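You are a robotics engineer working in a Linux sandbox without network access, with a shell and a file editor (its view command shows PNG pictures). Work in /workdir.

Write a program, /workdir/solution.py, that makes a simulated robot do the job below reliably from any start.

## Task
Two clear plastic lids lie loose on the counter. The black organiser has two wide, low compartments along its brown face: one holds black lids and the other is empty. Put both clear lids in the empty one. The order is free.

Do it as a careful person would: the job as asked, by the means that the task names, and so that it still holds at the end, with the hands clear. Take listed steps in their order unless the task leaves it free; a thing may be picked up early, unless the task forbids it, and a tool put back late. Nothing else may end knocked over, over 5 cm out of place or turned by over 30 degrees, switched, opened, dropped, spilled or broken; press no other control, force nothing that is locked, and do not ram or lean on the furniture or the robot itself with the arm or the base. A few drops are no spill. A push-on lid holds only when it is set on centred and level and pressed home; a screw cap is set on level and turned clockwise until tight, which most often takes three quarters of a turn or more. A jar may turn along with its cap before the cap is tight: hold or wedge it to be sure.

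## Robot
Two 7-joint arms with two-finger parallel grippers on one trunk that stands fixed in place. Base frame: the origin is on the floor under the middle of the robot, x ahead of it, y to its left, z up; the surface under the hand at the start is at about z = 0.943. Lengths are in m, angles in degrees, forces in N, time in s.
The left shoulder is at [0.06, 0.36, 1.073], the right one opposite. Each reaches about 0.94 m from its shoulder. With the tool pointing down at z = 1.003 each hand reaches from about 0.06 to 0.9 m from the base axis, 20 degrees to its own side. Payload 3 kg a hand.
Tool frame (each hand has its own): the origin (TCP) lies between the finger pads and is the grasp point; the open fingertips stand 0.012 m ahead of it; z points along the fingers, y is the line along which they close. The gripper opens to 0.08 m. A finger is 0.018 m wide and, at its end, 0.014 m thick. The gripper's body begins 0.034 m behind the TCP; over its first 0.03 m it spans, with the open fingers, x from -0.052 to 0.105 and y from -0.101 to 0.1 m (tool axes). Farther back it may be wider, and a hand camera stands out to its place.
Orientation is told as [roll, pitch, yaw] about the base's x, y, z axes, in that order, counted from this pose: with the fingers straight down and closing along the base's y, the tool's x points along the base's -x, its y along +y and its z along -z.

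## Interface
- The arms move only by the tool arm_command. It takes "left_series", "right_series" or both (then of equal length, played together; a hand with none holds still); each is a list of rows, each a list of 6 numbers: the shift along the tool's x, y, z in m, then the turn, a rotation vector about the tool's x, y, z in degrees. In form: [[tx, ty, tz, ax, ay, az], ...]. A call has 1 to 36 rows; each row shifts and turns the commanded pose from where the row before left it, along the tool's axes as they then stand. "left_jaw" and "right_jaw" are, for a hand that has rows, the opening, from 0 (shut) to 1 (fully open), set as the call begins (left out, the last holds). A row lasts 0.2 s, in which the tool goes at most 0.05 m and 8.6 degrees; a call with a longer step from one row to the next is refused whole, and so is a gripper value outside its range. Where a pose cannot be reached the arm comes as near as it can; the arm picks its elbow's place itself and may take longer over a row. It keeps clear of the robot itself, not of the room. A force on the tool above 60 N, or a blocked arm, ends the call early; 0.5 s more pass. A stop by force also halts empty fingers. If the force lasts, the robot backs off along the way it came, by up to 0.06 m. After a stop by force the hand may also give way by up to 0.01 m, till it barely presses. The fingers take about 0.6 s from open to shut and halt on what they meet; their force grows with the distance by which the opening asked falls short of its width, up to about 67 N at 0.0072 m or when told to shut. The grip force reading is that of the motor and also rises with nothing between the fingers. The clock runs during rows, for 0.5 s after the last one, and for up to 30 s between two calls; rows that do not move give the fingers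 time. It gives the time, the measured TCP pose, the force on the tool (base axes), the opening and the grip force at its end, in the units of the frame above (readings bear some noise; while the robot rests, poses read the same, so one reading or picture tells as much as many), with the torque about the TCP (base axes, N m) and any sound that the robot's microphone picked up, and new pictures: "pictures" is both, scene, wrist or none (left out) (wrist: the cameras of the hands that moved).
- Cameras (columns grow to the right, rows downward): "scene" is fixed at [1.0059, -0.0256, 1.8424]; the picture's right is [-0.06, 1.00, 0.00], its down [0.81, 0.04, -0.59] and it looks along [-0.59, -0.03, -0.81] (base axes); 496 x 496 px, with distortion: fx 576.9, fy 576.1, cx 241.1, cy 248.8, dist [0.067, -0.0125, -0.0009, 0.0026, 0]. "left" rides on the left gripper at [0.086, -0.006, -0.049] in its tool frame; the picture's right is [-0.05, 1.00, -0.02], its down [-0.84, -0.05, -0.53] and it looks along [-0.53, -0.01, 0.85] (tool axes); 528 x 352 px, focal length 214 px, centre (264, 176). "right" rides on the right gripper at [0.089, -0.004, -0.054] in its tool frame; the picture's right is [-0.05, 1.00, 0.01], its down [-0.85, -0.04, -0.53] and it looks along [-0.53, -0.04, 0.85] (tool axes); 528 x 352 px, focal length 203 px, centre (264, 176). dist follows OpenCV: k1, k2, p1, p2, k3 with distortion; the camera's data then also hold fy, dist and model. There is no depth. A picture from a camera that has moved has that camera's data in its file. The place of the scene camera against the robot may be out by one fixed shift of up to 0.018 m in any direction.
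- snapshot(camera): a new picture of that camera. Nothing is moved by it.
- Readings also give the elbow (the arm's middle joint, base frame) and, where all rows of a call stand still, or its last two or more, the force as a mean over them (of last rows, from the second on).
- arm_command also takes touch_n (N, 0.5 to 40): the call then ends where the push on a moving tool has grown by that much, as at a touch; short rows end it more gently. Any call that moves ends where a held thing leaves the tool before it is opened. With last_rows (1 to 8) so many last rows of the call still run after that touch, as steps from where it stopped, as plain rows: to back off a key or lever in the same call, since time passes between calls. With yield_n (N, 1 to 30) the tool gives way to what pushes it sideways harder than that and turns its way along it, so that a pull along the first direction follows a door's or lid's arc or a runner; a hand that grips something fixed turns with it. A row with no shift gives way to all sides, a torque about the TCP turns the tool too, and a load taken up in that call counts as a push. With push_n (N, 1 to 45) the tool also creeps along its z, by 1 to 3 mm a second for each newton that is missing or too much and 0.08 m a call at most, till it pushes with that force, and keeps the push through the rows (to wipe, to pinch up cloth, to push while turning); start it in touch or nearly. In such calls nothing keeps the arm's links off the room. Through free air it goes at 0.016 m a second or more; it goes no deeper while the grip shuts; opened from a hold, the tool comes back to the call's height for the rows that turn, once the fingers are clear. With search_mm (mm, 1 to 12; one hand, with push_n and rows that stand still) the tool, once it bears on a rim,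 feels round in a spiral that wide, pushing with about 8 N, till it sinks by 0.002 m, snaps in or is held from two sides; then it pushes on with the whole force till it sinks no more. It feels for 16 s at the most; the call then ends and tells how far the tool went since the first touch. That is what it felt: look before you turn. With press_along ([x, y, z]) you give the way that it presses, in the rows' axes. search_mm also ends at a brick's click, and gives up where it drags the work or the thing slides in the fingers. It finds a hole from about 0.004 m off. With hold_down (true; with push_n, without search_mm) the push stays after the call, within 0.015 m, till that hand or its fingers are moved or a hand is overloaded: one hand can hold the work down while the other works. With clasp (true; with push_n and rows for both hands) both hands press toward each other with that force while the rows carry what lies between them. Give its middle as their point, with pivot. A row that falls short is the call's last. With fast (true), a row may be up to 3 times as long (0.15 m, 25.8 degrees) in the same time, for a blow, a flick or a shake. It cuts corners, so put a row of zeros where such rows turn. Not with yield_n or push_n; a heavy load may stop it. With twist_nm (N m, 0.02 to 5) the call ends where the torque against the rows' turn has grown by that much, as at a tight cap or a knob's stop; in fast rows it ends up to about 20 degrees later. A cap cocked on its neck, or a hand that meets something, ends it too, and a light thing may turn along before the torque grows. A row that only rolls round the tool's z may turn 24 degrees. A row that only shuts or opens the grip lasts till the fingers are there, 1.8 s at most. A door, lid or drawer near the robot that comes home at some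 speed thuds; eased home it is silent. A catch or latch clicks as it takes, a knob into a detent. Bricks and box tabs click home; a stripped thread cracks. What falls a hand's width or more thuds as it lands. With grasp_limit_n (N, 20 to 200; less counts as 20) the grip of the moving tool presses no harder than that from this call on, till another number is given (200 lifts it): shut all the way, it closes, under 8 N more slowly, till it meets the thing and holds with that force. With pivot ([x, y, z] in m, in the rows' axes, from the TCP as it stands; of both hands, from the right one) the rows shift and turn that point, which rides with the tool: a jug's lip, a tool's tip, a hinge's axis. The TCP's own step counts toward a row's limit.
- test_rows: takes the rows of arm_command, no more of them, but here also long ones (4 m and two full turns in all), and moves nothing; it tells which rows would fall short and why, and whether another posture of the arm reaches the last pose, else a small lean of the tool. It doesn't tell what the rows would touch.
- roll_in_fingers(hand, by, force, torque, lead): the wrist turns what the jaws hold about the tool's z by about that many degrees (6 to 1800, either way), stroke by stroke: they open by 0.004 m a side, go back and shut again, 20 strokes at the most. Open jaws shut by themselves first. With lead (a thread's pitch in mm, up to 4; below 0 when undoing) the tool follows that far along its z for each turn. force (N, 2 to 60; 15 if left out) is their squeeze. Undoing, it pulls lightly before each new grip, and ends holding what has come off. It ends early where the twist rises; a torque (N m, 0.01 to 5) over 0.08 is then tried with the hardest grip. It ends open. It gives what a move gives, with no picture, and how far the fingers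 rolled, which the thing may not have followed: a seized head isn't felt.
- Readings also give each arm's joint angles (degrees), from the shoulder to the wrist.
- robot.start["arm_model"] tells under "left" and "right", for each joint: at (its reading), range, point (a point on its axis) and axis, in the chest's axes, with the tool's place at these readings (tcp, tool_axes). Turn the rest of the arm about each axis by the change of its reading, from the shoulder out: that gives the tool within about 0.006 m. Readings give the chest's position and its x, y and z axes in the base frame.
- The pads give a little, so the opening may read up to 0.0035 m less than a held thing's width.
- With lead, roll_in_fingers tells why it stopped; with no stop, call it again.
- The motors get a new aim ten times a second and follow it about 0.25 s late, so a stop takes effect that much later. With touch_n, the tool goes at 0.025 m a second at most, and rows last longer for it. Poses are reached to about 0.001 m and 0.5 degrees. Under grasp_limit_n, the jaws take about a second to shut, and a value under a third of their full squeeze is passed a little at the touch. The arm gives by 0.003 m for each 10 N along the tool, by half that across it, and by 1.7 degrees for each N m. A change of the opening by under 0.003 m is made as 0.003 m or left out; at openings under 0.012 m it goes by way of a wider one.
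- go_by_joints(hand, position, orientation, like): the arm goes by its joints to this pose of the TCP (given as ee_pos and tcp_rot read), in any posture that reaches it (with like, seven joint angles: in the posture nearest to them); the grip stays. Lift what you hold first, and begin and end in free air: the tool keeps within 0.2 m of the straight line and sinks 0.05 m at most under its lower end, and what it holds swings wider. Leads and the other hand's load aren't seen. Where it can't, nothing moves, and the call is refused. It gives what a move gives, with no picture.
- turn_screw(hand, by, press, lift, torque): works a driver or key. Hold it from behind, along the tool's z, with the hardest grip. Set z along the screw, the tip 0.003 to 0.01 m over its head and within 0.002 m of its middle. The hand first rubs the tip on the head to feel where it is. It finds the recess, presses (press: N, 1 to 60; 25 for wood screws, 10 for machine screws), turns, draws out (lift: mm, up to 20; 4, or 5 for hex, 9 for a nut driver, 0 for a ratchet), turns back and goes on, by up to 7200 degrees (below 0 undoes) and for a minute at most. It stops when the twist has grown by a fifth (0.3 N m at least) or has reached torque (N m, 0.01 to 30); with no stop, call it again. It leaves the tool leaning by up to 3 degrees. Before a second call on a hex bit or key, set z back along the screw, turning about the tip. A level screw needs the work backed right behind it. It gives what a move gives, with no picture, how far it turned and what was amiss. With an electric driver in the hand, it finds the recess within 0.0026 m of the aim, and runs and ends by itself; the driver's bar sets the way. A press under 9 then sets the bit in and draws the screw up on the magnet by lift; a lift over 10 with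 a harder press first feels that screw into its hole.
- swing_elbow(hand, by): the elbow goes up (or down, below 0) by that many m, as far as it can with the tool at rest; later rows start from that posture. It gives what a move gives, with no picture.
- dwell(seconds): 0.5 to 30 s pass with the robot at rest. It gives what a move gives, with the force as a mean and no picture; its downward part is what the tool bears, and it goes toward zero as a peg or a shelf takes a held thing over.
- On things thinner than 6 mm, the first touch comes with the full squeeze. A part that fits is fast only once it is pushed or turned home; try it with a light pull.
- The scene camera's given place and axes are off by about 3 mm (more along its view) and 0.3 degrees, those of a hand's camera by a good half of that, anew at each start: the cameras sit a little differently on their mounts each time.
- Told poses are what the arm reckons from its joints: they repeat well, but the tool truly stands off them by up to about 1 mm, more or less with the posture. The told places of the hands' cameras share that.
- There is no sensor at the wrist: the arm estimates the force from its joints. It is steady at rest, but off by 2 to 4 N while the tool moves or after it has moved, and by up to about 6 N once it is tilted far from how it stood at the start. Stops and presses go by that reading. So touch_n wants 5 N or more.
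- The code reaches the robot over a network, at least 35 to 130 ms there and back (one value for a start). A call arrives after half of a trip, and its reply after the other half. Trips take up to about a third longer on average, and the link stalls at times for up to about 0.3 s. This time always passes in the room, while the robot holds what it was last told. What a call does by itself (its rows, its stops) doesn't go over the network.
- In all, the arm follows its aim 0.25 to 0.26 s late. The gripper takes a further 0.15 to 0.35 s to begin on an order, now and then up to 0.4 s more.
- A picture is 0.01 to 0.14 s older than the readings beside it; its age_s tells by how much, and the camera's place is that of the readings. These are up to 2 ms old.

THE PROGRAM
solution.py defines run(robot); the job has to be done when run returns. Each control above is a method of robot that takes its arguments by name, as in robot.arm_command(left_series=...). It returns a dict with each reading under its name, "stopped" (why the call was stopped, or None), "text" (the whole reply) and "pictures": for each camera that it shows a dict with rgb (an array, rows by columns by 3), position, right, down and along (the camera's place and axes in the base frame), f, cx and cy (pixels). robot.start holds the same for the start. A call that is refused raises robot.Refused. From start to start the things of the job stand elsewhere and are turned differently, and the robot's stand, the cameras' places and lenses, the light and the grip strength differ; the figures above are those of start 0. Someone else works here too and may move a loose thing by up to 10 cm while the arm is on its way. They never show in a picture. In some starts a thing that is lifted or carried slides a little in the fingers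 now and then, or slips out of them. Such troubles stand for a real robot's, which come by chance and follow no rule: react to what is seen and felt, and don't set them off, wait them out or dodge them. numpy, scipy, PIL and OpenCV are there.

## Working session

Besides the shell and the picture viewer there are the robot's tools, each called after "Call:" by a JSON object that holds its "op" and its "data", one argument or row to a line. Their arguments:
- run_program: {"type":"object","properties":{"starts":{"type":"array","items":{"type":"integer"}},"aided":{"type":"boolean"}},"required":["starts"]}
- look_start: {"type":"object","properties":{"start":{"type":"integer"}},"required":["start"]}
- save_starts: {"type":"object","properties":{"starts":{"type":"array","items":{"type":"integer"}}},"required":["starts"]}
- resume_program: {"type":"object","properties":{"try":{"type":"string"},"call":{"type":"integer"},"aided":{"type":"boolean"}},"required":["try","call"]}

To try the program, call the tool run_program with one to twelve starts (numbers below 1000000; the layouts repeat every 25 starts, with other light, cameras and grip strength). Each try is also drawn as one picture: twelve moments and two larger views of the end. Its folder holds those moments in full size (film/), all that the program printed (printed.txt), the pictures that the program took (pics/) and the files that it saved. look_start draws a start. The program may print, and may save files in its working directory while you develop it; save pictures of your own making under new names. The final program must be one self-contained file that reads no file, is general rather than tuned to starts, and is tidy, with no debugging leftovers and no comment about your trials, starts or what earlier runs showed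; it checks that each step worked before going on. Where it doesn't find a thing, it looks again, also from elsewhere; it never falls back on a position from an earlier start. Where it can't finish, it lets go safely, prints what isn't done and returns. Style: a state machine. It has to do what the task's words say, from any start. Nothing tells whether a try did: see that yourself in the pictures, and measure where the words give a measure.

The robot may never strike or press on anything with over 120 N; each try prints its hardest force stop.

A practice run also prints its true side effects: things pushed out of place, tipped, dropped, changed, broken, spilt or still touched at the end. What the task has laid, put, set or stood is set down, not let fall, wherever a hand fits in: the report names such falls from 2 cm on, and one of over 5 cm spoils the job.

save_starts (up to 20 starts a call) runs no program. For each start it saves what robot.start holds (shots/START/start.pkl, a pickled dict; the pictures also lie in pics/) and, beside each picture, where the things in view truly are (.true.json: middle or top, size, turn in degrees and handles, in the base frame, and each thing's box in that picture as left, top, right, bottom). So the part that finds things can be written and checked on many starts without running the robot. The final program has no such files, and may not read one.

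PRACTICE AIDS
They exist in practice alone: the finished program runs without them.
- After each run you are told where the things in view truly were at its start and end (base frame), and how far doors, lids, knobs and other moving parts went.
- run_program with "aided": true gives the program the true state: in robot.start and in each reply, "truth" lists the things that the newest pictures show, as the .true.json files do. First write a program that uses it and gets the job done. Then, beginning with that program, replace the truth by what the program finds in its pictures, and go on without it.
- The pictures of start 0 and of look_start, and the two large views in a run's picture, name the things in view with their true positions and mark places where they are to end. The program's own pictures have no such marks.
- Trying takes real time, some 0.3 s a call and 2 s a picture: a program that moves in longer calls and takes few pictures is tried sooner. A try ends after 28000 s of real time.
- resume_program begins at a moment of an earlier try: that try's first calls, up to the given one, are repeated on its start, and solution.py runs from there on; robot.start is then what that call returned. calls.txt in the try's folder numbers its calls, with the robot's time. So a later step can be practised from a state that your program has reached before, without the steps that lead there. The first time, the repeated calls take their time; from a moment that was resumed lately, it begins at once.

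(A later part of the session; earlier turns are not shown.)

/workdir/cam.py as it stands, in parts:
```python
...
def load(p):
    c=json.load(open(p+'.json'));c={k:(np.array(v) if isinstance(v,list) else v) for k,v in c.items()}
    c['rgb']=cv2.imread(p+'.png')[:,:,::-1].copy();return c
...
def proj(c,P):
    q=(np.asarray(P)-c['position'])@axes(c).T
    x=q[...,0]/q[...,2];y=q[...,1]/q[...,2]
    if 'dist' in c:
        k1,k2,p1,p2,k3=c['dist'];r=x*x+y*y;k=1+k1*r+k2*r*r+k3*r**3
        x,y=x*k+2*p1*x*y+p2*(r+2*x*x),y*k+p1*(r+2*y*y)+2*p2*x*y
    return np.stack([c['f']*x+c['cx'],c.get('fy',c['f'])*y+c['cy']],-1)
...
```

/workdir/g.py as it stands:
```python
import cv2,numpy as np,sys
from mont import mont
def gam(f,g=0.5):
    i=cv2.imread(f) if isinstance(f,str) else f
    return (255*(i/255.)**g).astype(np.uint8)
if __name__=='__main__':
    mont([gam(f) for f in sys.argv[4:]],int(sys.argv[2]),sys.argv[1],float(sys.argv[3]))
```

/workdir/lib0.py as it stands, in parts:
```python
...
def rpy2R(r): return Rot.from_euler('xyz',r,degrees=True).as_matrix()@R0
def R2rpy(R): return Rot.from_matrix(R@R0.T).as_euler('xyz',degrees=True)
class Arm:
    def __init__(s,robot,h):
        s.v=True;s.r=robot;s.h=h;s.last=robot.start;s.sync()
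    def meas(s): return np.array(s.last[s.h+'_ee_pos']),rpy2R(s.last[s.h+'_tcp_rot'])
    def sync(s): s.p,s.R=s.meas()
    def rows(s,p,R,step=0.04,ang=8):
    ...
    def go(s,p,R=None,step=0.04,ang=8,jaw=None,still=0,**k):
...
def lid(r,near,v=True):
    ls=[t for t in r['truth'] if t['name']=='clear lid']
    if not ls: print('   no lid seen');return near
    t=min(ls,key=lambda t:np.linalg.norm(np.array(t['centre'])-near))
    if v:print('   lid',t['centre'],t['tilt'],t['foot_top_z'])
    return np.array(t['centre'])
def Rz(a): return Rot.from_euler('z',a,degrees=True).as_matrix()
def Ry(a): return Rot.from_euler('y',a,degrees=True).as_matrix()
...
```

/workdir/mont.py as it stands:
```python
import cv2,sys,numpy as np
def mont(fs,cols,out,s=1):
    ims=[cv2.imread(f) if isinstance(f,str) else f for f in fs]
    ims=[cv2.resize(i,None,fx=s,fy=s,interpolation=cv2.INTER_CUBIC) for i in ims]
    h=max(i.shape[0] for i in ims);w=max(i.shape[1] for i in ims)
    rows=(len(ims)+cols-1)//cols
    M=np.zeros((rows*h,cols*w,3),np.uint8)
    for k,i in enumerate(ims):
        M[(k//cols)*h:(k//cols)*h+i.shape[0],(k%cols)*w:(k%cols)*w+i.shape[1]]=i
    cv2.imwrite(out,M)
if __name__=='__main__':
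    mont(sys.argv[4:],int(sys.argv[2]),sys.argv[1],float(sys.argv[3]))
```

```bash
cd /workdir; python3 - <<'E'
s=open('lib0.py').read()
s=s.replace("""        s.sync()
        if s.v""","""        if s.last['stopped']: s.sync()
        else: s.p,s.R=np.array(p,float),R
        if s.v""")
open('lib0.py','w').write(s)
E
cat lib0.py > solution.py; cat >> solution.py <<'E'
def run(robot):
    L=Arm(robot,'left');Rr=Arm(robot,'right');L.v=False
    c=np.array([0.571,0.155,0.952]);Z=0.943
    def at(h,dx=0,dy=0): return np.array([c[0]+dx,c[1]+dy,Z+h])
    D=Rz(-6.5)@rpy2R([0,0,0]);n=Rz(-6.5)[:,0]
    Rr.go([.45,-.42,1.3],rpy2R([0,0,0]))
    L.go([.26,-.07,1.0],D,jaw=0);L.go([.275,-.07,.94],D,step=.02)
    L.go(L.p+n*.05,D,step=.002,touch_n=5);e=L.p+n*.009;e[2]=Z;print('edge',e)
    L.go(L.p-n*.01,D);L.go(L.p+[0,0,.1],D,jaw=.07/.08)
    r=L.go(at(.10),D,still=2)
    r=L.go(at(.05),D,pictures='wrist',still=2);c=lid(r,c)
    g=e+n*.010;d=(g-c)*[1,1,0];d/=np.linalg.norm(d);D=rpy2R([0,0,np.degrees(np.arctan2(-d[1],-d[0]))])
    r=L.go(at(.045)-d*.052,D,pictures='wrist',still=2);c=lid(r,c);L.v=True
    L.go(at(.0165)-d*.052,D,step=.01,still=1)
    r=L.go(g-d*.09+[0,0,.0165],D,step=.015,pictures='wrist',still=1);c=lid(r,L.p);print(D.T@(c-L.p))
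    r=L.go(g-d*.0426+[0,0,.0165],D,step=.005,pictures='wrist',still=1);c=lid(r,c);print(D.T@(c-L.p),(c-e)@n)
    L.go(L.p-d*.01,D);L.v=False
    r=L.go(L.p+[0,0,.12],D,step=.02,pictures='wrist');c=lid(r,c)
    H=Rz(-6.5)@np.array([[0,-1,0],[0,0,-1],[1,0,0.]]).T
    p=c-n*((c-e)@n);p[2]=Z+.009
    L.last=robot.go_by_joints(hand='left',position=list(p-n*.05+[0,0,.15]),orientation=list(R2rpy(H)),like=[85,20,0,138,-97,88,-112]);L.sync();print(L.last['left_joint angles'],L.last['t'])
    L.go(p-n*.07+[0,0,.04],H,jaw=.5)
    L.go(p-n*.065,H,pictures='wrist')
    Rr.go(p+n*.13+[0,-.13,.08],Rz(125)@Ry(-20)@rpy2R([0,0,0]),pictures='wrist');L.v=True
    def see(): 
        nonlocal c
        robot.snapshot(camera='right');c=lid(robot.snapshot(camera='left'),c)
    L.go(p-n*.015,H,step=.01,still=1);see()
    L.go(p-n*.015,H,jaw=0,grasp_limit_n=20,still=10);see()
    L.go(p-n*.015+[0,0,.02],H,step=.003,still=1);see()
    L.go(p-n*.015+[0,0,.05],H,step=.003,still=1);see()
    L.go(p+n*.01+[0,0,.12],H,step=.006,still=5);see();print(L.last['left_joint angles'])
E
```

```text
(no output)
```

Call:
{"op": "run_program", "data": {
  "starts": [0],
  "aided": true
}}

```text
start 0: the program ran to its end; ended at 64 s after 33 calls; force stops 0; side effects: clear lid is still touched; picture: runs/007_start0/film.png
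truly, at the start (base frame, m): clear lid middle [0.563, -0.234, 0.952], turned -61.0 degrees; organiser front left bay top [0.733, -0.016, 0.947], turned -99.0 degrees; clear lid middle [0.571, 0.155, 0.952], turned 103.0 degrees; black lid middle [0.698, -0.155, 1.035], turned -122.0 degrees; black lid middle [0.698, -0.155, 1.027], turned 92.0 degrees; black lid middle [0.698, -0.155, 1.019], turned -9.0 degrees; black lid middle [0.698, -0.155, 1.011], turned 137.0 degrees; black lid middle [0.698, -0.154, 1.003], turned -32.0 degrees; black lid middle [0.698, -0.154, 0.995], turned 2.0 degrees; black lid middle [0.698, -0.154, 0.987], turned 81.0 degrees; black lid middle [0.698, -0.154, 0.979], turned -88.0 degrees; paper cup middle [0.835, -0.176, 1.114], turned -17.0 degrees; black lid middle [0.698, -0.154, 0.971], turned -144.0 degrees
truly, at the end (base frame, m): clear lid middle [0.563, -0.234, 0.952], turned -61.0 degrees; organiser front left bay top [0.733, -0.016, 0.947], turned -99.0 degrees; clear lid middle [0.342, -0.076, 1.065], turned 106.0 degrees; black lid middle [0.698, -0.155, 1.035], turned -122.0 degrees; black lid middle [0.698, -0.155, 1.027], turned 92.0 degrees; black lid middle [0.698, -0.155, 1.019], turned -9.0 degrees; black lid middle [0.698, -0.155, 1.011], turned 137.0 degrees; black lid middle [0.698, -0.154, 1.003], turned -32.0 degrees; black lid middle [0.698, -0.154, 0.995], turned 2.0 degrees; black lid middle [0.698, -0.154, 0.987], turned 81.0 degrees; black lid middle [0.698, -0.154, 0.979], turned -88.0 degrees; black lid middle [0.698, -0.154, 0.971], turned -144.0 degrees; black lid middle [0.698, -0.154, 0.964], turned -21.0 degrees; black lid middle [0.698, -0.154, 0.956], turned -122.0 degrees; black cup organiser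 middle [0.782, -0.09, 1.026], turned -99.0 degrees; paper cup middle [0.835, -0.176, 1.114], turned -17.0 degrees
truly, parts that move: top counter chest drawer slides from 0 (shut) to 475 (open) mm: 0 at the start, 0 to 0 on the way, 0 at the end; second counter chest drawer slides from 0 (shut) to 475 (open) mm: 0 at the start, 0 to 0 on the way, 0 at the end
right go [ 0.45 -0.42  1.3 ] -> [0.4495, -0.4203, 1.3007] [0.2, 0.0, 0.1] F [-0.2, 0.4, 0.3] w 0.08 0.1 
edge [ 0.30604215 -0.07401883  0.943     ]
   lid [0.565, 0.224, 0.952] 0 [0.943, 0.962]
   lid [0.564, 0.229, 0.952] 0 [0.943, 0.962]
left go [0.5973 0.269  0.9595] -> [0.5962, 0.2698, 0.9597] [-0.1, -0.2, 50.1] F [1.2, -0.9, -1.2] w 0.0696 0.0 
left go [ 0.3736 -0.006   0.9595] -> [0.3733, -0.0064, 0.9598] [-0.2, -0.1, 50.1] F [1.5, 0.8, -0.7] w 0.0696 0.1 
   lid [0.346, -0.038, 0.952] 0 [0.943, 0.962]
[0.04223984 0.00069428 0.0075    ]
left go [ 0.3432 -0.0424  0.9595] -> [0.3429, -0.0422, 0.9592] [-0.2, -0.1, 50.1] F [1.4, 0.0, -2.0] w 0.0696 0.1 
   lid [0.316, -0.074, 0.952] 0 [0.943, 0.962]
[0.04170133 0.00071928 0.0075    ] 0.009891711286055444
left go [ 0.3496 -0.0347  0.9595] -> [0.3495, -0.0351, 0.9592] [-0.2, 0.0, 50.1] F [0.2, -1.3, -1.6] w 0.0696 0.1 
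   lid [0.316, -0.074, 0.952] 0 [0.943, 0.962]
[81.4, -9.7, 8.7, 147.8, -93.9, 84.7, -131.7] 37.5
right go [ 0.4353 -0.2176  1.032 ] -> [0.4351, -0.2175, 1.0329] [-0.2, -20.2, 125.4] F [-2.4, -1.2, 0.2] w 0.08 0.0 
left go [ 0.2913 -0.0712  0.952 ] -> [0.291, -0.0714, 0.9521] [-90.0, -0.1, 83.6] F [4.4, -1.5, -0.1] w 0.0396 0.1 
   lid [0.316, -0.074, 0.952] 0 [0.943, 0.962]
left go [ 0.2913 -0.0712  0.952 ] -> [0.2906, -0.0722, 0.9585] [-90.7, 0.3, 83.5] F [2.4, -0.6, 17.2] w 0.005 21.0 
   lid [0.316, -0.075, 0.953] 3 [0.94, 0.965]
left go [ 0.2913 -0.0712  0.972 ] -> [0.2903, -0.0711, 0.972] [-89.9, -0.1, 83.5] F [4.6, -1.1, -0.6] w 0.0045 18.2 
   lid [0.317, -0.073, 0.965] 1 [0.955, 0.975]
left go [ 0.2913 -0.0712  1.002 ] -> [0.2907, -0.0708, 1.0022] [-89.9, -0.1, 83.5] F [3.5, -1.7, -1.1] w 0.0045 17.9 
   lid [0.317, -0.073, 0.995] 1 [0.985, 1.005]
left go [ 0.3161 -0.074   1.072 ] -> [0.3154, -0.0736, 1.0721] [-89.9, -0.1, 83.5] F [4.2, -1.7, -0.3] w 0.0045 18.6 
   lid [0.342, -0.076, 1.065] 1 [1.055, 1.075]
[78.9, -4.1, 2.2, 145.9, -102.1, 80.4, -127.2]
```

```bash
cd /workdir; ls runs/007_start0/pics/*png | tail -10;  python3 g.py v/a.jpg 3 .95 $(ls runs/007_start0/pics/*_left.png | tail -5 | sed -n '1p;2p;4p') $(ls runs/007_start0/pics/*_right.png | tail -5| sed -n '1p;2p;4p')
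```

```text
runs/007_start0/pics/027_right.png
runs/007_start0/pics/028_left.png
runs/007_start0/pics/031_right.png
runs/007_start0/pics/032_left.png
runs/007_start0/pics/034_right.png
runs/007_start0/pics/035_left.png
runs/007_start0/pics/038_right.png
runs/007_start0/pics/039_left.png
runs/007_start0/pics/041_right.png
runs/007_start0/pics/042_left.png
```

View /workdir/v/a.jpg

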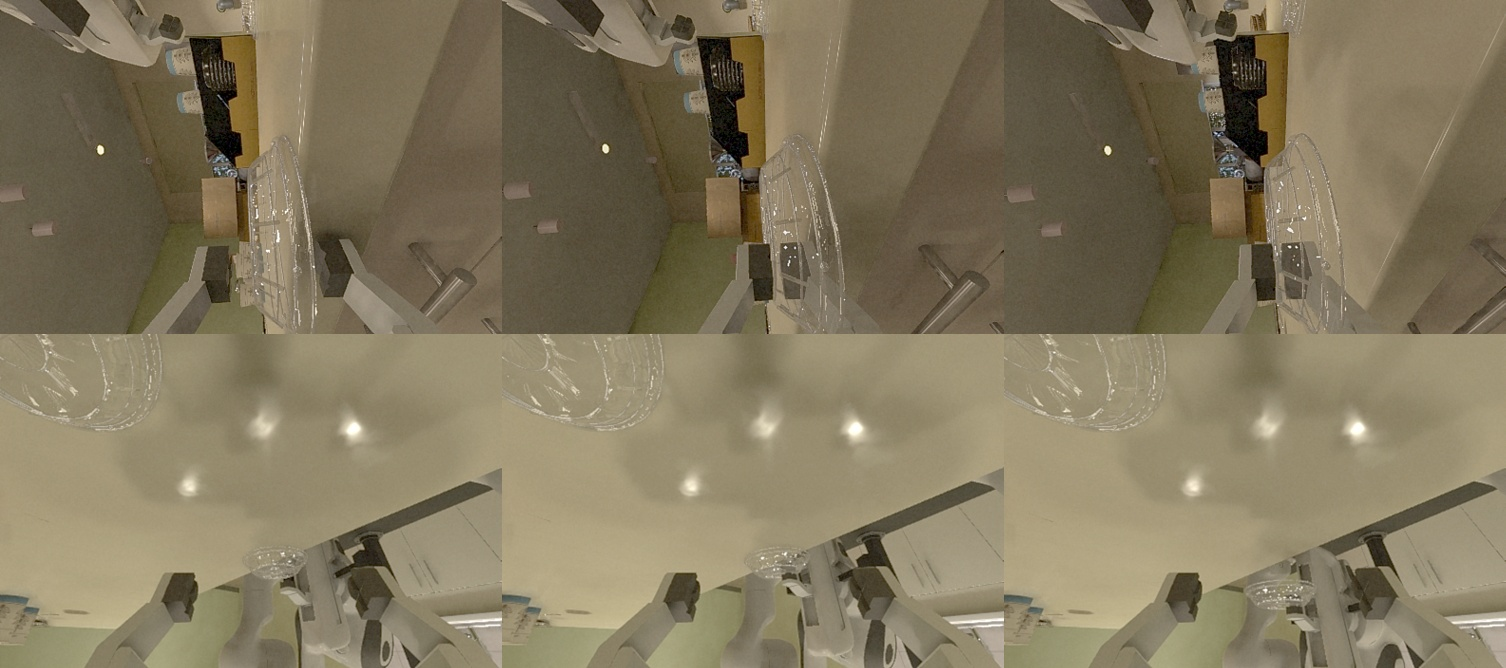

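```bash
cd /workdir; python3 - <<'E'
from cam import *
from lib0 import *
from g import gam
from mont import mont
ims=[]
for n,p,r in(('028',[0.291, -0.0714, 0.9521],[-90.0, -0.1, 83.6]),('039',[0.2907, -0.0708, 1.0022],[-89.9, -0.1, 83.5])):
  c=load(f'runs/007_start0/pics/{n}_left');R=rpy2R(r)
  for x in (.009,0):
    Zz,Y=np.meshgrid(np.arange(-.04,.03,.0001),np.arange(-.02,.045,.0001))
    q=(proj(c,np.array(p)+np.stack([Y*0+x,Y,Zz],-1)@R.T)-.5).astype(np.float32)
    im=cv2.remap(gam(c['rgb'][:,:,::-1]),q[...,0],q[...,1],cv2.INTER_CUBIC)
    for a in range(0,700,100):
        for b in range(0,650,100): cv2.circle(im,(a,b),4 if (a,b)==(400,200) else 2,(0,0,255),-1)
    ims.append(im)
mont([ims[0],ims[2],ims[3]],3,'v/a.jpg',.7)
E
```

```text
(no output)
```

View /workdir/v/a.jpg

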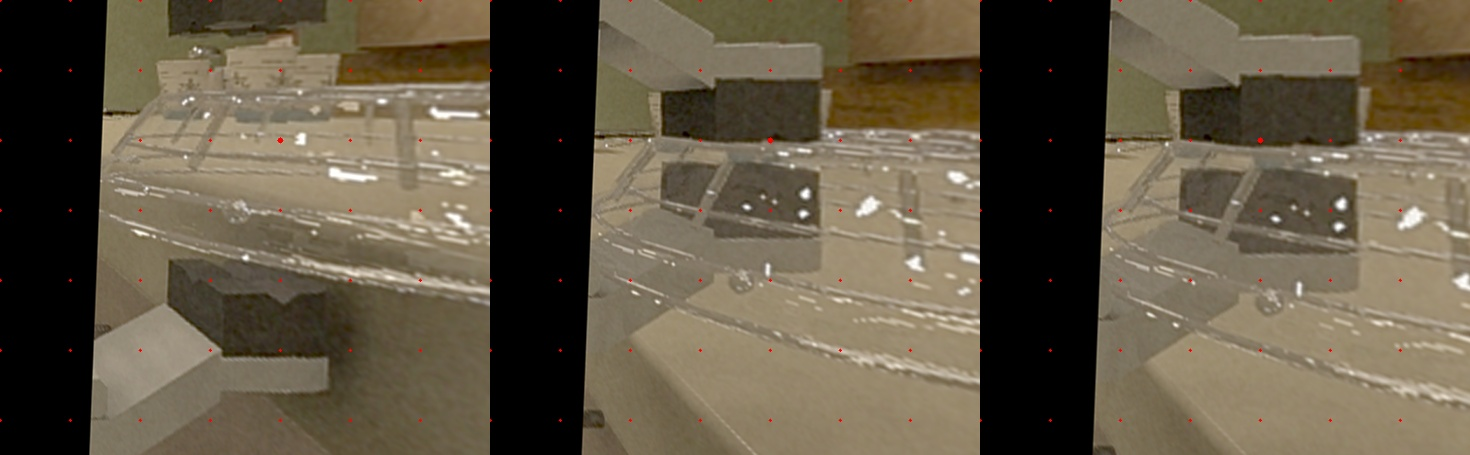

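```bash
cd /workdir; tail -4 runs/007_start0/calls.txt | cut -c1-200; cat lib0.py > solution.py; cat >> solution.py <<'E'
def run(robot):
    r=robot.dwell(seconds=.5);print(list(robot.start.keys()),list(r.keys()))
    robot.start.update({k:v for k,v in r.items() if k!='pictures'})
    L=Arm(robot,'left');Rr=Arm(robot,'right');L.v=Rr.v=False
    B=Rz(-9);O=np.array([.733,-.016,.943]);W=lambda *p:O+B@np.array(p)
    Rr.go(Rr.p+[0,-.1,.15]);Rr.go([.45,-.45,1.3],rpy2R([0,0,0]))
    def Hh(g): return B@Ry(g)@np.array([[0,-1,0],[0,0,-1],[1,0,0.]]).T
    def see(n):
        r=L.last;t=min([t for t in r['truth'] if t['name']=='clear lid'],key=lambda t:np.linalg.norm(t['centre']-L.p))
        print(n,np.round(B.T@(L.meas()[0]-O),4),r['left_ft_force'],r['left_grip_width'],'lid',np.round(B.T@(t['centre']-O),3),t['tilt'],t['foot_top_z'],r['stopped'])
    g=52;H=Hh(g);a=np.radians(g)
    foot=W(-.066+.002/np.sin(a)+.05/np.tan(a),.003,.006);T=foot-H@[0,.0167,.0745]
    L.go([.45,-.06,1.07],H,step=.02,ang=5)
    L.go(T+[0,0,.08],H,step=.02,pictures='wrist');see('above');print(L.last['left_joint angles'])
    L.go(T+[0,0,.01],H,step=.01,pictures='wrist');see('near')
    L.go(T,H,step=.003,pictures='both');see('down')
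    L.go(T,H,jaw=.65,still=3,pictures='wrist');see('open')
    L.go(T-H[:,2]*.045,H,step=.006,pictures='both');see('back')
    L.go(T+H@[0,.016,-.045],H,jaw=0,grasp_limit_n=200,still=4,pictures='wrist');see('shut')
    p0=L.p.copy();p1=W(-.075,.003,.064)
    for f in (.25,.5,.75,1):
        L.go(p0+(p1-p0)*f,H,step=.003,pictures='wrist');see('push')
    for u in(-.068,-.062,-.056):
        L.go(W(u,.003,.063),H,step=.003,pictures='wrist');see('push')
    L.go(W(-.1,0,.18),H,step=.01,pictures='both');see('end')
E
```

```text
30 59.7 s snapshot
31 64.0 s arm_command
32 64.0 s snapshot
33 64.2 s snapshot
```

Call:
{"op": "resume_program", "data": {
  "try": "runs/007_start0",
  "call": 31,
  "aided": true
}}

```text
start 0: the program ran to its end; ended at 99 s after 18 calls; force stops 0; side effects: none; picture: runs/008_start0/film.png
truly, at the start (base frame, m): clear lid middle [0.563, -0.234, 0.952], turned -61.0 degrees; organiser front left bay top [0.733, -0.016, 0.947], turned -99.0 degrees; clear lid middle [0.571, 0.155, 0.952], turned 103.0 degrees; black lid middle [0.698, -0.155, 1.035], turned -122.0 degrees; black lid middle [0.698, -0.155, 1.027], turned 92.0 degrees; black lid middle [0.698, -0.155, 1.019], turned -9.0 degrees; black lid middle [0.698, -0.155, 1.011], turned 137.0 degrees; black lid middle [0.698, -0.154, 1.003], turned -32.0 degrees; black lid middle [0.698, -0.154, 0.995], turned 2.0 degrees; black lid middle [0.698, -0.154, 0.987], turned 81.0 degrees; black lid middle [0.698, -0.154, 0.979], turned -88.0 degrees; paper cup middle [0.835, -0.176, 1.114], turned -17.0 degrees; black lid middle [0.698, -0.154, 0.971], turned -144.0 degrees
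truly, at the end (base frame, m): clear lid middle [0.563, -0.234, 0.952], turned -61.0 degrees; organiser front left bay top [0.733, -0.016, 0.947], turned -99.0 degrees; clear lid middle [0.715, -0.008, 0.956], turned 104.0 degrees; black lid middle [0.698, -0.156, 1.035], turned -122.0 degrees; black lid middle [0.698, -0.155, 1.027], turned 92.0 degrees; black lid middle [0.698, -0.155, 1.019], turned -9.0 degrees; black lid middle [0.698, -0.155, 1.011], turned 137.0 degrees; black lid middle [0.698, -0.154, 1.003], turned -32.0 degrees; black lid middle [0.698, -0.154, 0.995], turned 2.0 degrees; black lid middle [0.698, -0.154, 0.987], turned 81.0 degrees; black lid middle [0.698, -0.154, 0.979], turned -88.0 degrees; black lid middle [0.698, -0.154, 0.971], turned -144.0 degrees; black lid middle [0.698, -0.154, 0.964], turned -21.0 degrees; paper cup middle [0.851, -0.072, 1.114], turned 164.0 degrees; black lid middle [0.698, -0.154, 0.956], turned -122.0 degrees; black cup organiser middle [0.782, -0.09, 1.026], turned -99.0 degrees
truly, parts that move: top counter chest drawer slides from 0 (shut) to 475 (open) mm: 0 at the start, 0 to 0 on the way, 0 at the end; second counter chest drawer slides from 0 (shut) to 475 (open) mm: 0 at the start, 0 to 0 on the way, 0 at the end
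['stopped', 'text', 't', 'left_ee_pos', 'left_tcp_rot', 'left_ft_force', 'left_mean force', 'left_moment', 'left_grip_width', 'left_grip_force', 'left_joint angles', 'left_elbow', 'right_ee_pos', 'right_tcp_rot', 'right_ft_force', 'right_mean force', 'right_moment', 'right_grip_width', 'right_grip_force', 'right_joint angles', 'right_elbow', "left joints allow a turn about the tool's z of", 'chest position', 'chest axes', 'truth', 'pictures', 'arm_model'] ['stopped', 'text', 't', 'left_ee_pos', 'left_tcp_rot', 'left_ft_force', 'left_mean force', 'left_moment', 'left_grip_width', 'left_grip_force', 'left_joint angles', 'left_elbow', 'right_ee_pos', 'right_tcp_rot', 'right_ft_force', 'right_mean force', 'right_moment', 'right_grip_width', 'right_grip_force', 'right_joint angles', 'right_elbow', 'chest position', 'chest axes', 'truth', 'pictures']
above [-0.0567  0.0025  0.1551] [2.1, -1.9, 0.3] 0.0045 lid [-0.046  0.003  0.129] 52 [1.016, 1.128] None
[-15.5, 23.6, 52.9, 104.2, -58.3, 36.2, -208.8]
near [-0.057   0.0022  0.0844] [2.4, -0.6, 1.5] 0.0045 lid [-0.047  0.003  0.058] 52 [0.946, 1.057] None
down [-0.0569  0.0026  0.0748] [1.6, -0.7, 0.8] 0.0045 lid [-0.046  0.004  0.049] 52 [0.936, 1.047] None
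open [-0.0569  0.0026  0.0747] [1.8, -0.7, 1.1] 0.0525 lid [-0.049  0.003  0.047] 50 [0.935, 1.045] None
back [-0.0846  0.0027  0.1094] [2.2, -1.4, 0.3] 0.0525 lid [-0.049  0.003  0.047] 50 [0.935, 1.045] None
shut [-0.097   0.0027  0.1002] [1.9, -1.1, 0.8] 0.0 lid [-0.049  0.003  0.047] 50 [0.935, 1.045] None
push [-0.0912  0.0024  0.0908] [0.8, -1.2, 0.5] 0.0 lid [-0.048  0.004  0.047] 49 [0.935, 1.044] None
push [-0.0863  0.0027  0.0817] [1.4, -1.3, 0.3] 0.0 lid [-0.038  0.004  0.043] 41 [0.937, 1.034] None
push [-0.0801  0.0016  0.0725] [1.7, -1.0, 1.4] 0.0 lid [-0.021  0.006  0.03 ] 21 [0.941, 1.005] None
push [-0.0748  0.0028  0.0625] [1.7, -0.9, 0.8] 0.0 lid [-0.021  0.006  0.03 ] 21 [0.941, 1.005] None
push [-0.0673  0.0024  0.0615] [0.8, -0.8, 0.6] 0.0 lid [-0.021  0.006  0.03 ] 21 [0.941, 1.005] None
push [-0.0616  0.0021  0.062 ] [1.4, -0.5, 0.1] 0.0 lid [-0.019  0.005  0.013] 0 [0.947, 0.966] None
push [-0.0552  0.0024  0.0618] [2.6, -0.7, -0.4] 0.0 lid [-0.019  0.005  0.013] 0 [0.947, 0.966] None
end [-0.0989  0.0007  0.1794] [2.9, -2.0, 0.4] 0.0 lid [-0.019  0.005  0.013] 0 [0.947, 0.966] None
```

```bash
cd /workdir
cat lib0.py > solution.py; cat >> solution.py <<'E'
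def run(robot):
    A={h:Arm(robot,h) for h in('left','right')};S={'left':1,'right':-1};log=[]
    for a in A.values():a.v=False
    def keep(tag,r):
        log.append((tag,{k:v for k,v in r.items()}));return r
    try: job(robot,A,S,keep)
    finally: pickle.dump(log,open('log.pkl','wb'))
def job(robot,A,S,keep):
    st=keep('start',robot.start);D=rpy2R([0,0,0])
    b=[t for t in st['truth'] if 'bay' in t['name']][0];O=np.array(b['top'])-[0,0,.004];B=Rz(b['yaw']+90);Z=O[2];W=lambda *p:O+B@np.array(p)
    lids=[np.array(t['centre']) for t in st['truth'] if t['name']=='clear lid']
    for h,a in A.items(): keep('far',a.go([.55,S[h]*.19,1.28],D,pictures='wrist',still=1))
    for h,a in A.items(): keep('near',a.go([.36,S[h]*.19,1.28],Ry(8)@D,pictures='wrist',still=1))
    def park(h):
        a=A[h];a.last=robot.go_by_joints(hand=h,position=[.38,S[h]*.42,1.3],orientation=[0,0,0],like=[0,-20,0,110,0,90,0]);a.sync()
    def Hh(h,g): return Ry(g)@np.array([[0,S[h],0],[0,0,S[h]],[1,0,0.]]).T
    def stretch(h,p,R):
        d=p-.207*R[:,2]-[.06,S[h]*.36,1.073];al=d@R[:,2];return np.hypot(al,np.sqrt(d@d-al*al)-.088)
    opts=[(abs(y)/100+stretch(h,W(-.053,0,.076),B@Rz(y)@Hh(h,51)),h,y) for h in A for y in range(-15,16,3) if stretch(h,W(-.053,0,.076),B@Rz(y)@Hh(h,51))<.712]
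    _,hp,yo=min(opts);print('placer',hp,yo,round(_,3))
    A['right'].go([.38,-.42,1.3],D)
    a=A['left'];E=[]
    for y in(.1,-.1):
        a.go([.19,y,Z+.08],D,jaw=0);a.go([.19,y,Z],D,step=.02)
        a.go([.45,y,Z],D,step=.008,touch_n=5);E.append(np.array([a.p[0]+.009,a.p[1],Z]));a.go(a.p-[.01,0,0]);a.go(a.p+[0,0,.08])
    t=(E[0]-E[1])/np.linalg.norm(E[0]-E[1]);n=np.array([t[1],-t[0],0]);e0=(E[0]+E[1])/2+n*.014*abs(t[0]);N=np.array([n,t,[0,0,1]]).T
    print('edge',e0.round(4),n.round(3));keep('edge',dict(e=e0,n=n))
    park('left')
    e=e0-t*S[hp]*.07
    lids.sort(key=lambda c:np.linalg.norm(c-e))
    for k,c in enumerate(lids):
        h='left' if c[1]>0 else 'right';a=A[h]
        def at(z): return np.array([c[0],c[1],Z+z])
        c=lid(keep('over',a.go(at(.15)+[.02,0,0],D,jaw=.875,pictures='wrist',still=1)),c,False)
        g=e+n*.011
        for _ in range(4):
            d=(g-c)*[1,1,0];d/=np.linalg.norm(d);R=rpy2R([0,0,np.degrees(np.arctan2(-d[1],-d[0]))]);c0=c
            c=lid(keep('hover',a.go(at(.055)-d*.052,R,pictures='wrist',still=2)),c,False)
            if np.linalg.norm(c-c0)<.004:break
            print('moved',(c-c0).round(3))
        a.go(at(.0165)-d*.052,R,step=.01,still=1)
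        if k==0: print(robot.test_rows(**{h+'_series':a.rows(g-d*.042+[0,0,.0165],R,1,90)+[[0,0,0,0,0,-120*S[h]]]})['text'][:400] if st['left_ee_pos'][0]<.39 else '')
        r=keep('pushed',a.go(g-d*.042+[0,0,.0165],R,step=.012,pictures='wrist',still=1));c=lid(r,g,False);print('inside',round((c-e)@n,4),round((c-e)@t,4),r[h+'_joint angles'])
        a.go(a.p-d*.01);c=lid(keep('atedge',a.go(a.p+[0,0,.12],step=.02,pictures='wrist')),c,False)
        if h!=hp: park(h)
        h=hp;a=A[h];H=N@Hh(h,0);p=c-n*((c-e)@n);p[2]=Z+.0165
        a.last=robot.go_by_joints(hand=h,position=list(p-n*.04+[0,0,.16]),orientation=list(R2rpy(H)),like=[85,10,0,140,-95,88,60]);a.sync()
        def see(tag,r,show=True):
            keep(tag,r);q,R=a.meas();ts=[t for t in r['truth'] if t['name']=='clear lid']
            if not ts: print(tag,'no lid');return
            t=min(ts,key=lambda t:np.linalg.norm(t['centre']-q))
            if show:print(tag,'err',round(np.linalg.norm(q-a.p),4),'w',r[h+'_grip_width'],'tool',np.round(R.T@(t['centre']-q),3),'org',np.round(B.T@(t['centre']-O),3),t['tilt'],(r['stopped'] or '')[:70])
        see('prepinch',a.go(p-n*.07+[0,0,.06],H,jaw=.65,pictures='wrist'),False)
        a.go(p-n*.065,H);a.go(p-n*.015,H,step=.01)
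        a.go(a.p,H,jaw=0,grasp_limit_n=20,still=12)
        a.go(a.p+[0,0,.03],H,step=.006)
        see('lifted',a.go(a.p+n*.03,H,step=.01,pictures='wrist'))
        gam=(51,38)[k];fl=(.004,.023)[k];al=np.radians(gam)
        a.go(p+n*.07+[0,0,.085],N@Hh(h,gam),step=.02,ang=5)
        H=B@Rz(yo if k==0 else 0)@Hh(h,gam);dn=-S[h]*H[:,1]
        T=W(-.066+.006+(.056-fl-.002)/np.tan(al),.003,fl+.002)-H[:,2]*.0745-dn*.0167
        T=T-B[:,1]*((T-O)@B[:,1]-.003)
        see('preplace',a.go(W(-.17,0,.105),H,step=.02,pictures='wrist'),False)
        a.go(W(-.125,0,.14),H,step=.02)
        see('above',a.go(T+[0,0,.045]-B[:,0]*.025,H,step=.015,pictures='wrist'));print(a.last[h+'_joint angles'])
        a.go(T,H,step=.005)
        a.go(T,H,jaw=.75,grasp_limit_n=200,still=3)
        see('back',a.go(T-H[:,2]*.045,H,step=.008,pictures='wrist'))
        a.go(T-H[:,2]*.045+dn*.018,H,jaw=0,still=4)
        see('push1',a.go(W(-.078,.003,.061),H,step=.003,pictures='wrist'))
        a.go(W(-.055,.003,.061),H,step=.003)
        a.go(W(-.075,.003,.09),H,step=.01)
        see('end',a.go(W(-.1,0,.17),H,step=.02,jaw=1,pictures='wrist'))
        park(h)
E
sed -i 's/^def run(robot):/np.set_printoptions(suppress=True)\ndef run(robot):/' solution.py; cp solution.py aided1.py
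```

```text
(no output)
```

Call:
{"op": "run_program", "data": {
  "starts": [25,43,38],
  "aided": true
}}

```text
start 25: the program ran to its end; ended at 158 s after 69 calls; force stops 0; side effects: none; picture: runs/009_start25/film.png
truly, at the start (base frame, m): clear lid middle [0.563, -0.234, 0.952], turned -61.0 degrees; organiser front left bay top [0.733, -0.016, 0.947], turned -99.0 degrees; clear lid middle [0.571, 0.155, 0.952], turned 103.0 degrees; black lid middle [0.698, -0.155, 1.035], turned -122.0 degrees; black lid middle [0.698, -0.155, 1.027], turned 92.0 degrees; black lid middle [0.698, -0.155, 1.019], turned -9.0 degrees; black lid middle [0.698, -0.155, 1.011], turned 137.0 degrees; black lid middle [0.698, -0.154, 1.003], turned -32.0 degrees; black lid middle [0.698, -0.154, 0.995], turned 2.0 degrees; black lid middle [0.698, -0.154, 0.987], turned 81.0 degrees; black lid middle [0.698, -0.154, 0.979], turned -88.0 degrees; paper cup middle [0.835, -0.176, 1.114], turned -17.0 degrees; black lid middle [0.698, -0.154, 0.971], turned -144.0 degrees; black lid middle [0.698, -0.154, 0.964], turned -21.0 degrees
truly, at the end (base frame, m): clear lid middle [0.649, 0.009, 0.952], turned -161.0 degrees; organiser front left bay top [0.766, -0.02, 0.947], turned -103.0 degrees; clear lid middle [0.326, 0.004, 0.952], turned 97.0 degrees; clear plastic cup middle [0.502, -0.564, 0.995], turned -129.0 degrees; clear plastic cup middle [0.392, -0.66, 0.995], turned -14.0 degrees
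truly, parts that move: top counter chest drawer slides from 0 (shut) to 475 (open) mm: 0 at the start, 0 to 0 on the way, 0 at the end; second counter chest drawer slides from 0 (shut) to 475 (open) mm: 0 at the start, 0 to 0 on the way, 0 at the end
placer left 0 0.533
edge [0.3138 0.0004 0.943 ] [ 0.994 -0.108  0.   ]

inside 0.0193 -0.0038 [25.8, -16.7, 17.0, 154.4, 7.3, 41.7, 70.4]
lifted err 0.0034 w 0.0077 tool [-0.    -0.019  0.033] org [-0.367 -0.122  0.03 ] 28 
above err 0.0014 w 0.0038 tool [-0.001 -0.027  0.027] org [-0.083  0.003  0.082] 96 
[46.1, 14.6, -16.2, 113.8, -33.5, 18.9, -38.5]
back no lid
push1 no lid
end no lid
   no lid seen
   no lid seen
   no lid seen
inside 0.011 -0.0 [19.8, -0.5, 34.0, 134.6, 0.1, 47.1, 94.6]
   no lid seen
prepinch no lid
lifted no lid
preplace no lid
above no lid
[52.6, 12.4, -25.0, 116.0, -74.9, 12.1, 1.0]
back no lid
push1 no lid
end err 0.0016 w 0.08 tool [ 0.01  -0.118  0.109] org [-0.087  0.012  0.009] 180

start 43: the program crashed; ended at 52 s after 25 calls; force stops 0; side effects: none; picture: runs/009_start43/film.png
truly, at the start (base frame, m): clear lid middle [0.629, -0.226, 0.954], turned -59.0 degrees; organiser front left bay top [0.94, -0.054, 0.948], turned -110.0 degrees; clear lid middle [0.778, -0.036, 0.954], turned 53.0 degrees
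truly, at the end (base frame, m): clear lid middle [0.374, 0.045, 0.954], turned -74.0 degrees; organiser front left bay top [0.94, -0.054, 0.948], turned -110.0 degrees; clear lid middle [0.778, -0.036, 0.954], turned 53.0 degrees; top counter chest drawer middle [0.623, 0.061, 0.808], slid to 0.0 (shut 0.0, open 0.475)
truly, parts that move: top counter chest drawer slides from 0 (shut) to 475 (open) mm: 0 at the start, 0 to 0 on the way, 0 at the end; second counter chest drawer slides from 0 (shut) to 475 (open) mm: 0 at the start, 0 to 0 on the way, 0 at the end
placer right 9 0.801
edge [ 0.3186 -0.0032  0.944 ] [ 0.862 -0.507  0.   ]
moved [0.064 0.029 0.   ]

inside 0.0159 0.0022 [33.5, 2.7, 15.3, 133.1, -1.0, 44.1, 86.7]
Traceback (most recent call last):
  File "solution.py", line 72, in run
    try: job(robot,A,S,keep)
         ~~~^^^^^^^^^^^^^^^^
  File "solution.py", line 113, in job
    a.last=robot.go_by_joints(hand=h,position=list(p-n*.04+[0,0,.16]),orientation=list(R2rpy(H)),like=[85,10,0,140,-95,88,60]);a.sync()
           ~~~~~~~~~~~~~~~~~~^^^^^^^^^^^^^^^^^^^^^^^^^^^^^^^^^^^^^^^^^^^^^^^^^^^^^^^^^^^^^^^^^^^^^^^^^^^^^^^^^^^^^^^^^^^^^^^^^
Refused: it found no way there; nothing moved

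start 38: the program ran to its end; ended at 153 s after 69 calls; force stops 0; side effects: none; picture: runs/009_start38/film.png
truly, at the start (base frame, m): clear lid middle [0.335, -0.129, 0.944], turned -88.0 degrees; organiser front left bay top [0.642, 0.024, 0.938], turned -94.0 degrees; clear lid middle [0.327, 0.135, 0.944], turned -100.0 degrees; black lid middle [0.621, -0.119, 1.027], turned -116.0 degrees; black lid middle [0.621, -0.118, 1.019], turned 98.0 degrees; black lid middle [0.621, -0.118, 1.011], turned -4.0 degrees; paper cup middle [0.758, -0.126, 1.105], turned -12.0 degrees; black lid middle [0.621, -0.118, 1.003], turned 143.0 degrees; paper cup middle [0.758, -0.126, 1.096], turned -57.0 degrees; black lid middle [0.621, -0.118, 0.995], turned -26.0 degrees; black lid middle [0.621, -0.117, 0.987], turned 8.0 degrees; black lid middle [0.621, -0.117, 0.979], turned 86.0 degrees; black lid middle [0.621, -0.117, 0.971], turned -83.0 degrees; paper cup middle [0.765, -0.021, 1.105], turned 169.0 degrees; black lid middle [0.621, -0.117, 0.963], turned -139.0 degrees; paper cup middle [0.765, -0.021, 1.096], turned -168.0 degrees
truly, at the end (base frame, m): clear lid middle [0.635, 0.028, 0.948], turned -92.0 degrees; organiser front left bay top [0.642, 0.024, 0.938], turned -94.0 degrees; clear lid middle [0.627, 0.031, 0.955], turned -102.0 degrees; clear plastic cup middle [0.452, -0.588, 0.987], turned 5.0 degrees; clear plastic cup middle [0.551, -0.503, 0.987], turned -62.0 degrees; lid middle [0.623, -0.765, 1.144], turned -88.0 degrees
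truly, parts that move: top counter chest drawer slides from 0 (shut) to 475 (open) mm: 0 at the start, 0 to 0 on the way, 0 at the end; second counter chest drawer slides from 0 (shut) to 475 (open) mm: 0 at the start, 0 to 0 on the way, 0 at the end
placer left 0 0.442
edge [ 0.2698 -0.0001  0.934 ] [1.    0.031 0.   ]

inside 0.01 -0.0022 [10.5, -26.5, 38.8, 160.5, 24.2, 43.7, 77.0]
lifted err 0.0004 w 0.0045 tool [-0.    -0.006  0.026] org [-0.322 -0.118  0.04 ] 1 
above err 0.0007 w 0.0043 tool [ 0.    -0.007  0.026] org [-0.067  0.003  0.095] 50 
[67.0, 0.7, -34.2, 130.3, -52.0, 22.2, -16.7]
back err 0.0008 w 0.0595 tool [ 0.001 -0.011  0.072] org [-0.045  0.004  0.046] 46 
push1 err 0.0004 w 0.0 tool [0.001 0.022 0.056] org [-0.025  0.004  0.031] 22 
end err 0.0008 w 0.0797 tool [ 0.003 -0.035  0.172] org [-0.019  0.004  0.014] 0 
inside 0.0111 0.0018 [-22.6, -34.1, 81.7, 141.9, 44.1, 53.3, 105.0]
lifted err 0.0011 w 0.0049 tool [-0.    -0.011  0.026] org [-0.323 -0.114  0.035] 9 
above err 0.0012 w 0.0049 tool [-0.    -0.012  0.026] org [-0.081  0.003  0.103] 47 
[65.9, -2.9, -31.6, 132.7, -86.8, 24.5, 15.4]
back err 0.0013 w 0.0601 tool [-0.    -0.005  0.087] org [-0.039  0.003  0.053] 26 
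push1 err 0.0005 w 0.0 tool [0.002 0.017 0.053] org [-0.025  0.005  0.041] 10 
end err 0.001 w 0.0799 tool [ 0.005 -0.065  0.158] org [-0.015  0.006  0.021] 9
```

```bash
cd /workdir; python3 - <<'E'
import pickle,numpy as np
for s in(25,43,38):
    L=pickle.load(open(f'runs/009_start{s}/log.pkl','rb'))
    for tag,r in L:
        if tag in('hover','pushed','atedge'):
            h=list(r['pictures'])[0]
            print(s,tag,h,r[h+'_ee_pos'],r[h+'_tcp_rot'],r[h+'_grip_width'],[(t['centre'],t['tilt']) for t in r['truth'] if t['name']=='clear lid'][:1],r['stopped'],[l for l in r['text'].split('\n') if ':' not in l or 'short' in l][:1])
E
sed -n 5,18p runs/009_start43/calls.txt
```

```text
25 hover right [0.6078, -0.2615, 0.999] [0.3, 0.0, -33.7] 0.0701 [([0.563, -0.234, 0.952], 0)] None []
25 pushed right [0.3543, -0.0938, 0.96] [0.1, 0.0, -33.7] 0.0701 [([0.325, -0.075, 0.952], 0)] None []
25 atedge right [0.3622, -0.0994, 1.0804] [0.4, -0.1, -33.7] 0.0701 [([0.328, -0.076, 0.952], 0)] None []
25 hover left [0.609, 0.1897, 0.9976] [0.2, 0.0, 41.5] 0.0701 [] None []
25 pushed left [0.3538, -0.0403, 0.9725] [1.2, -0.3, 41.0] 0.0701 [] None []
25 atedge left [0.3569, -0.0344, 1.0802] [-0.1, 0.1, 41.5] 0.0701 [] None []
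43 hover right [0.6647, -0.2632, 0.9989] [-0.2, 0.1, -46.3] 0.0699 [([0.693, -0.197, 0.954], 0)] None []
43 hover right [0.7345, -0.228, 0.9985] [0.0, 0.0, -37.0] 0.0699 [([0.693, -0.197, 0.954], 0)] None []
43 pushed right [0.3977, 0.026, 0.961] [0.2, 0.0, -37.1] 0.0699 [([0.369, 0.051, 0.954], 0)] None []
43 atedge right [0.4061, 0.0198, 1.0806] [0.0, 0.0, -37.1] 0.0699 [([0.374, 0.045, 0.954], 0)] None []
38 hover right [0.3678, -0.1688, 0.9874] [-0.3, 0.2, -48.4] 0.07 [([0.335, -0.129, 0.944], 0)] None []
38 pushed right [0.3096, -0.1026, 0.9498] [-0.2, 0.2, -48.8] 0.07 [([0.282, -0.072, 0.944], 0)] None []
38 atedge right [0.3164, -0.1099, 1.0691] [-0.2, 0.2, -48.8] 0.07 [([0.282, -0.072, 0.944], 0)] None []
38 hover left [0.338, 0.1859, 0.9887] [0.3, 0.0, 77.8] 0.0697 [([0.623, 0.029, 0.948], 0)] None []
38 pushed left [0.2924, -0.0277, 0.9505] [0.3, 0.0, 77.8] 0.0697 [([0.623, 0.029, 0.948], 0)] None []
38 atedge left [0.2943, -0.0184, 1.0702] [0.2, 0.1, 77.8] 0.0697 [([0.623, 0.029, 0.948], 0)] None []
5 8.6 s arm_command
6 10.9 s arm_command
7 12.5 s arm_command
8 20.4 s arm_command
9 21.2 s arm_command
10 22.1 s arm_command
11 24.2 s arm_command
12 25.8 s arm_command
13 28.9 s arm_command
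14 29.7 s arm_command
15 30.6 s arm_command
16 33.2 s go_by_joints
17 36.1 s arm_command
18 38.3 s arm_command
```

```bash
cd /workdir; cat lib0.py > solution.py; cat >> solution.py <<'E'
np.set_printoptions(suppress=True)
def run(robot):
    a=Arm(robot,'left');Rr=Arm(robot,'right');a.v=Rr.v=False;log=[]
    c=np.array([0.571,0.155,0.952]);Z=0.943;e=np.array([.3138,.0004,Z]);n=np.array([.994,-.108,0]);t=np.array([.108,.994,0]);e=e-t*.07;N=np.array([n,t,[0,0,1]]).T
    N=Rot.from_matrix(N).as_matrix()
    def at(z): return np.array([c[0],c[1],Z+z])
    D=rpy2R([0,0,0]);Rr.go([.38,-.42,1.3],D)
    c=lid(a.go(at(.1),D,jaw=.044/.08,pictures='wrist',still=3),c,False)
    g=e+n*.007
    for _ in range(3):
        d=(g-c)*[1,1,0];d/=np.linalg.norm(d);R=rpy2R([0,0,np.degrees(np.arctan2(-d[1],-d[0]))])
        c=lid(a.go(at(.055)-d*.062,R,pictures='wrist',still=2),c,False)
    a.go(at(.0155)-d*.062+np.cross(d,[0,0,.01]),R,step=.01,still=1)
    print(robot.test_rows(left_series=a.rows(g-d*.042+[0,0,.0165],R,1,90)+[[0,0,0,0,0,-120]]))
    print(robot.test_rows(left_series=a.rows(g-d*.042+[0,0,.0165],R,1,90)))
    for back in (.25,.15,.08,.052):
        r=a.go(g-d*back+[0,0,.0155],R,step=.01,pictures='wrist',still=1);c=lid(r,a.p,False);print((R.T@(c-a.meas()[0])).round(4))
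    a.go(a.p-d*.01);c=lid(a.go(a.p+[0,0,.12],step=.02,pictures='wrist'),c,False);print('inside',(c-e)@n)
    H=N@np.array([[0,1,0],[0,0,1],[1,0,0.]]).T
    a.last=robot.go_by_joints(hand='left',position=list(e-n*.04+[0,0,.17]),orientation=list(R2rpy(H)),like=[85,10,0,140,-95,88,60]);a.sync()
    a.go(e-n*.07+[0,0,.07],H,jaw=.65);a.go(e-n*.07+[0,0,.0165],H)
    for rr,lat,f in((.021,0,20),(.023,0,20),(.025,0,20),(.023,.005,20),(.023,0,30),(.027,0,20),(.029,0,20),(.031,0,20)):
        p=at(.0175)-n*rr+t*lat
        if (p-e)@n>-.013: p-=n*((p-e)@n+.013)
        a.go(p,H,step=.005,still=1);r0=(c-a.meas()[0])@n
        a.go(p,H,jaw=0,grasp_limit_n=f,still=14)
        r=a.go(p+[0,0,.025],H,step=.004,still=8,pictures='wrist');log.append(r);q,R=a.meas()
        T=min([x for x in r['truth'] if x['name']=='clear lid'],key=lambda x:np.linalg.norm(x['centre']-q))
        print('r',round(r0,4),lat,f,'w',r['left_grip_width'],r['left_grip_force'],(R.T@(T['centre']-q)).round(4),T['tilt'])
        a.go(p+n*(.007-(T['centre']-e)@n),H,step=.004);r=a.go(a.p,H,jaw=.65,still=3,pictures='wrist');c=lid(r,c,False)
    pickle.dump(log,open('log.pkl','wb'))
E
```

```text
(no output)
```

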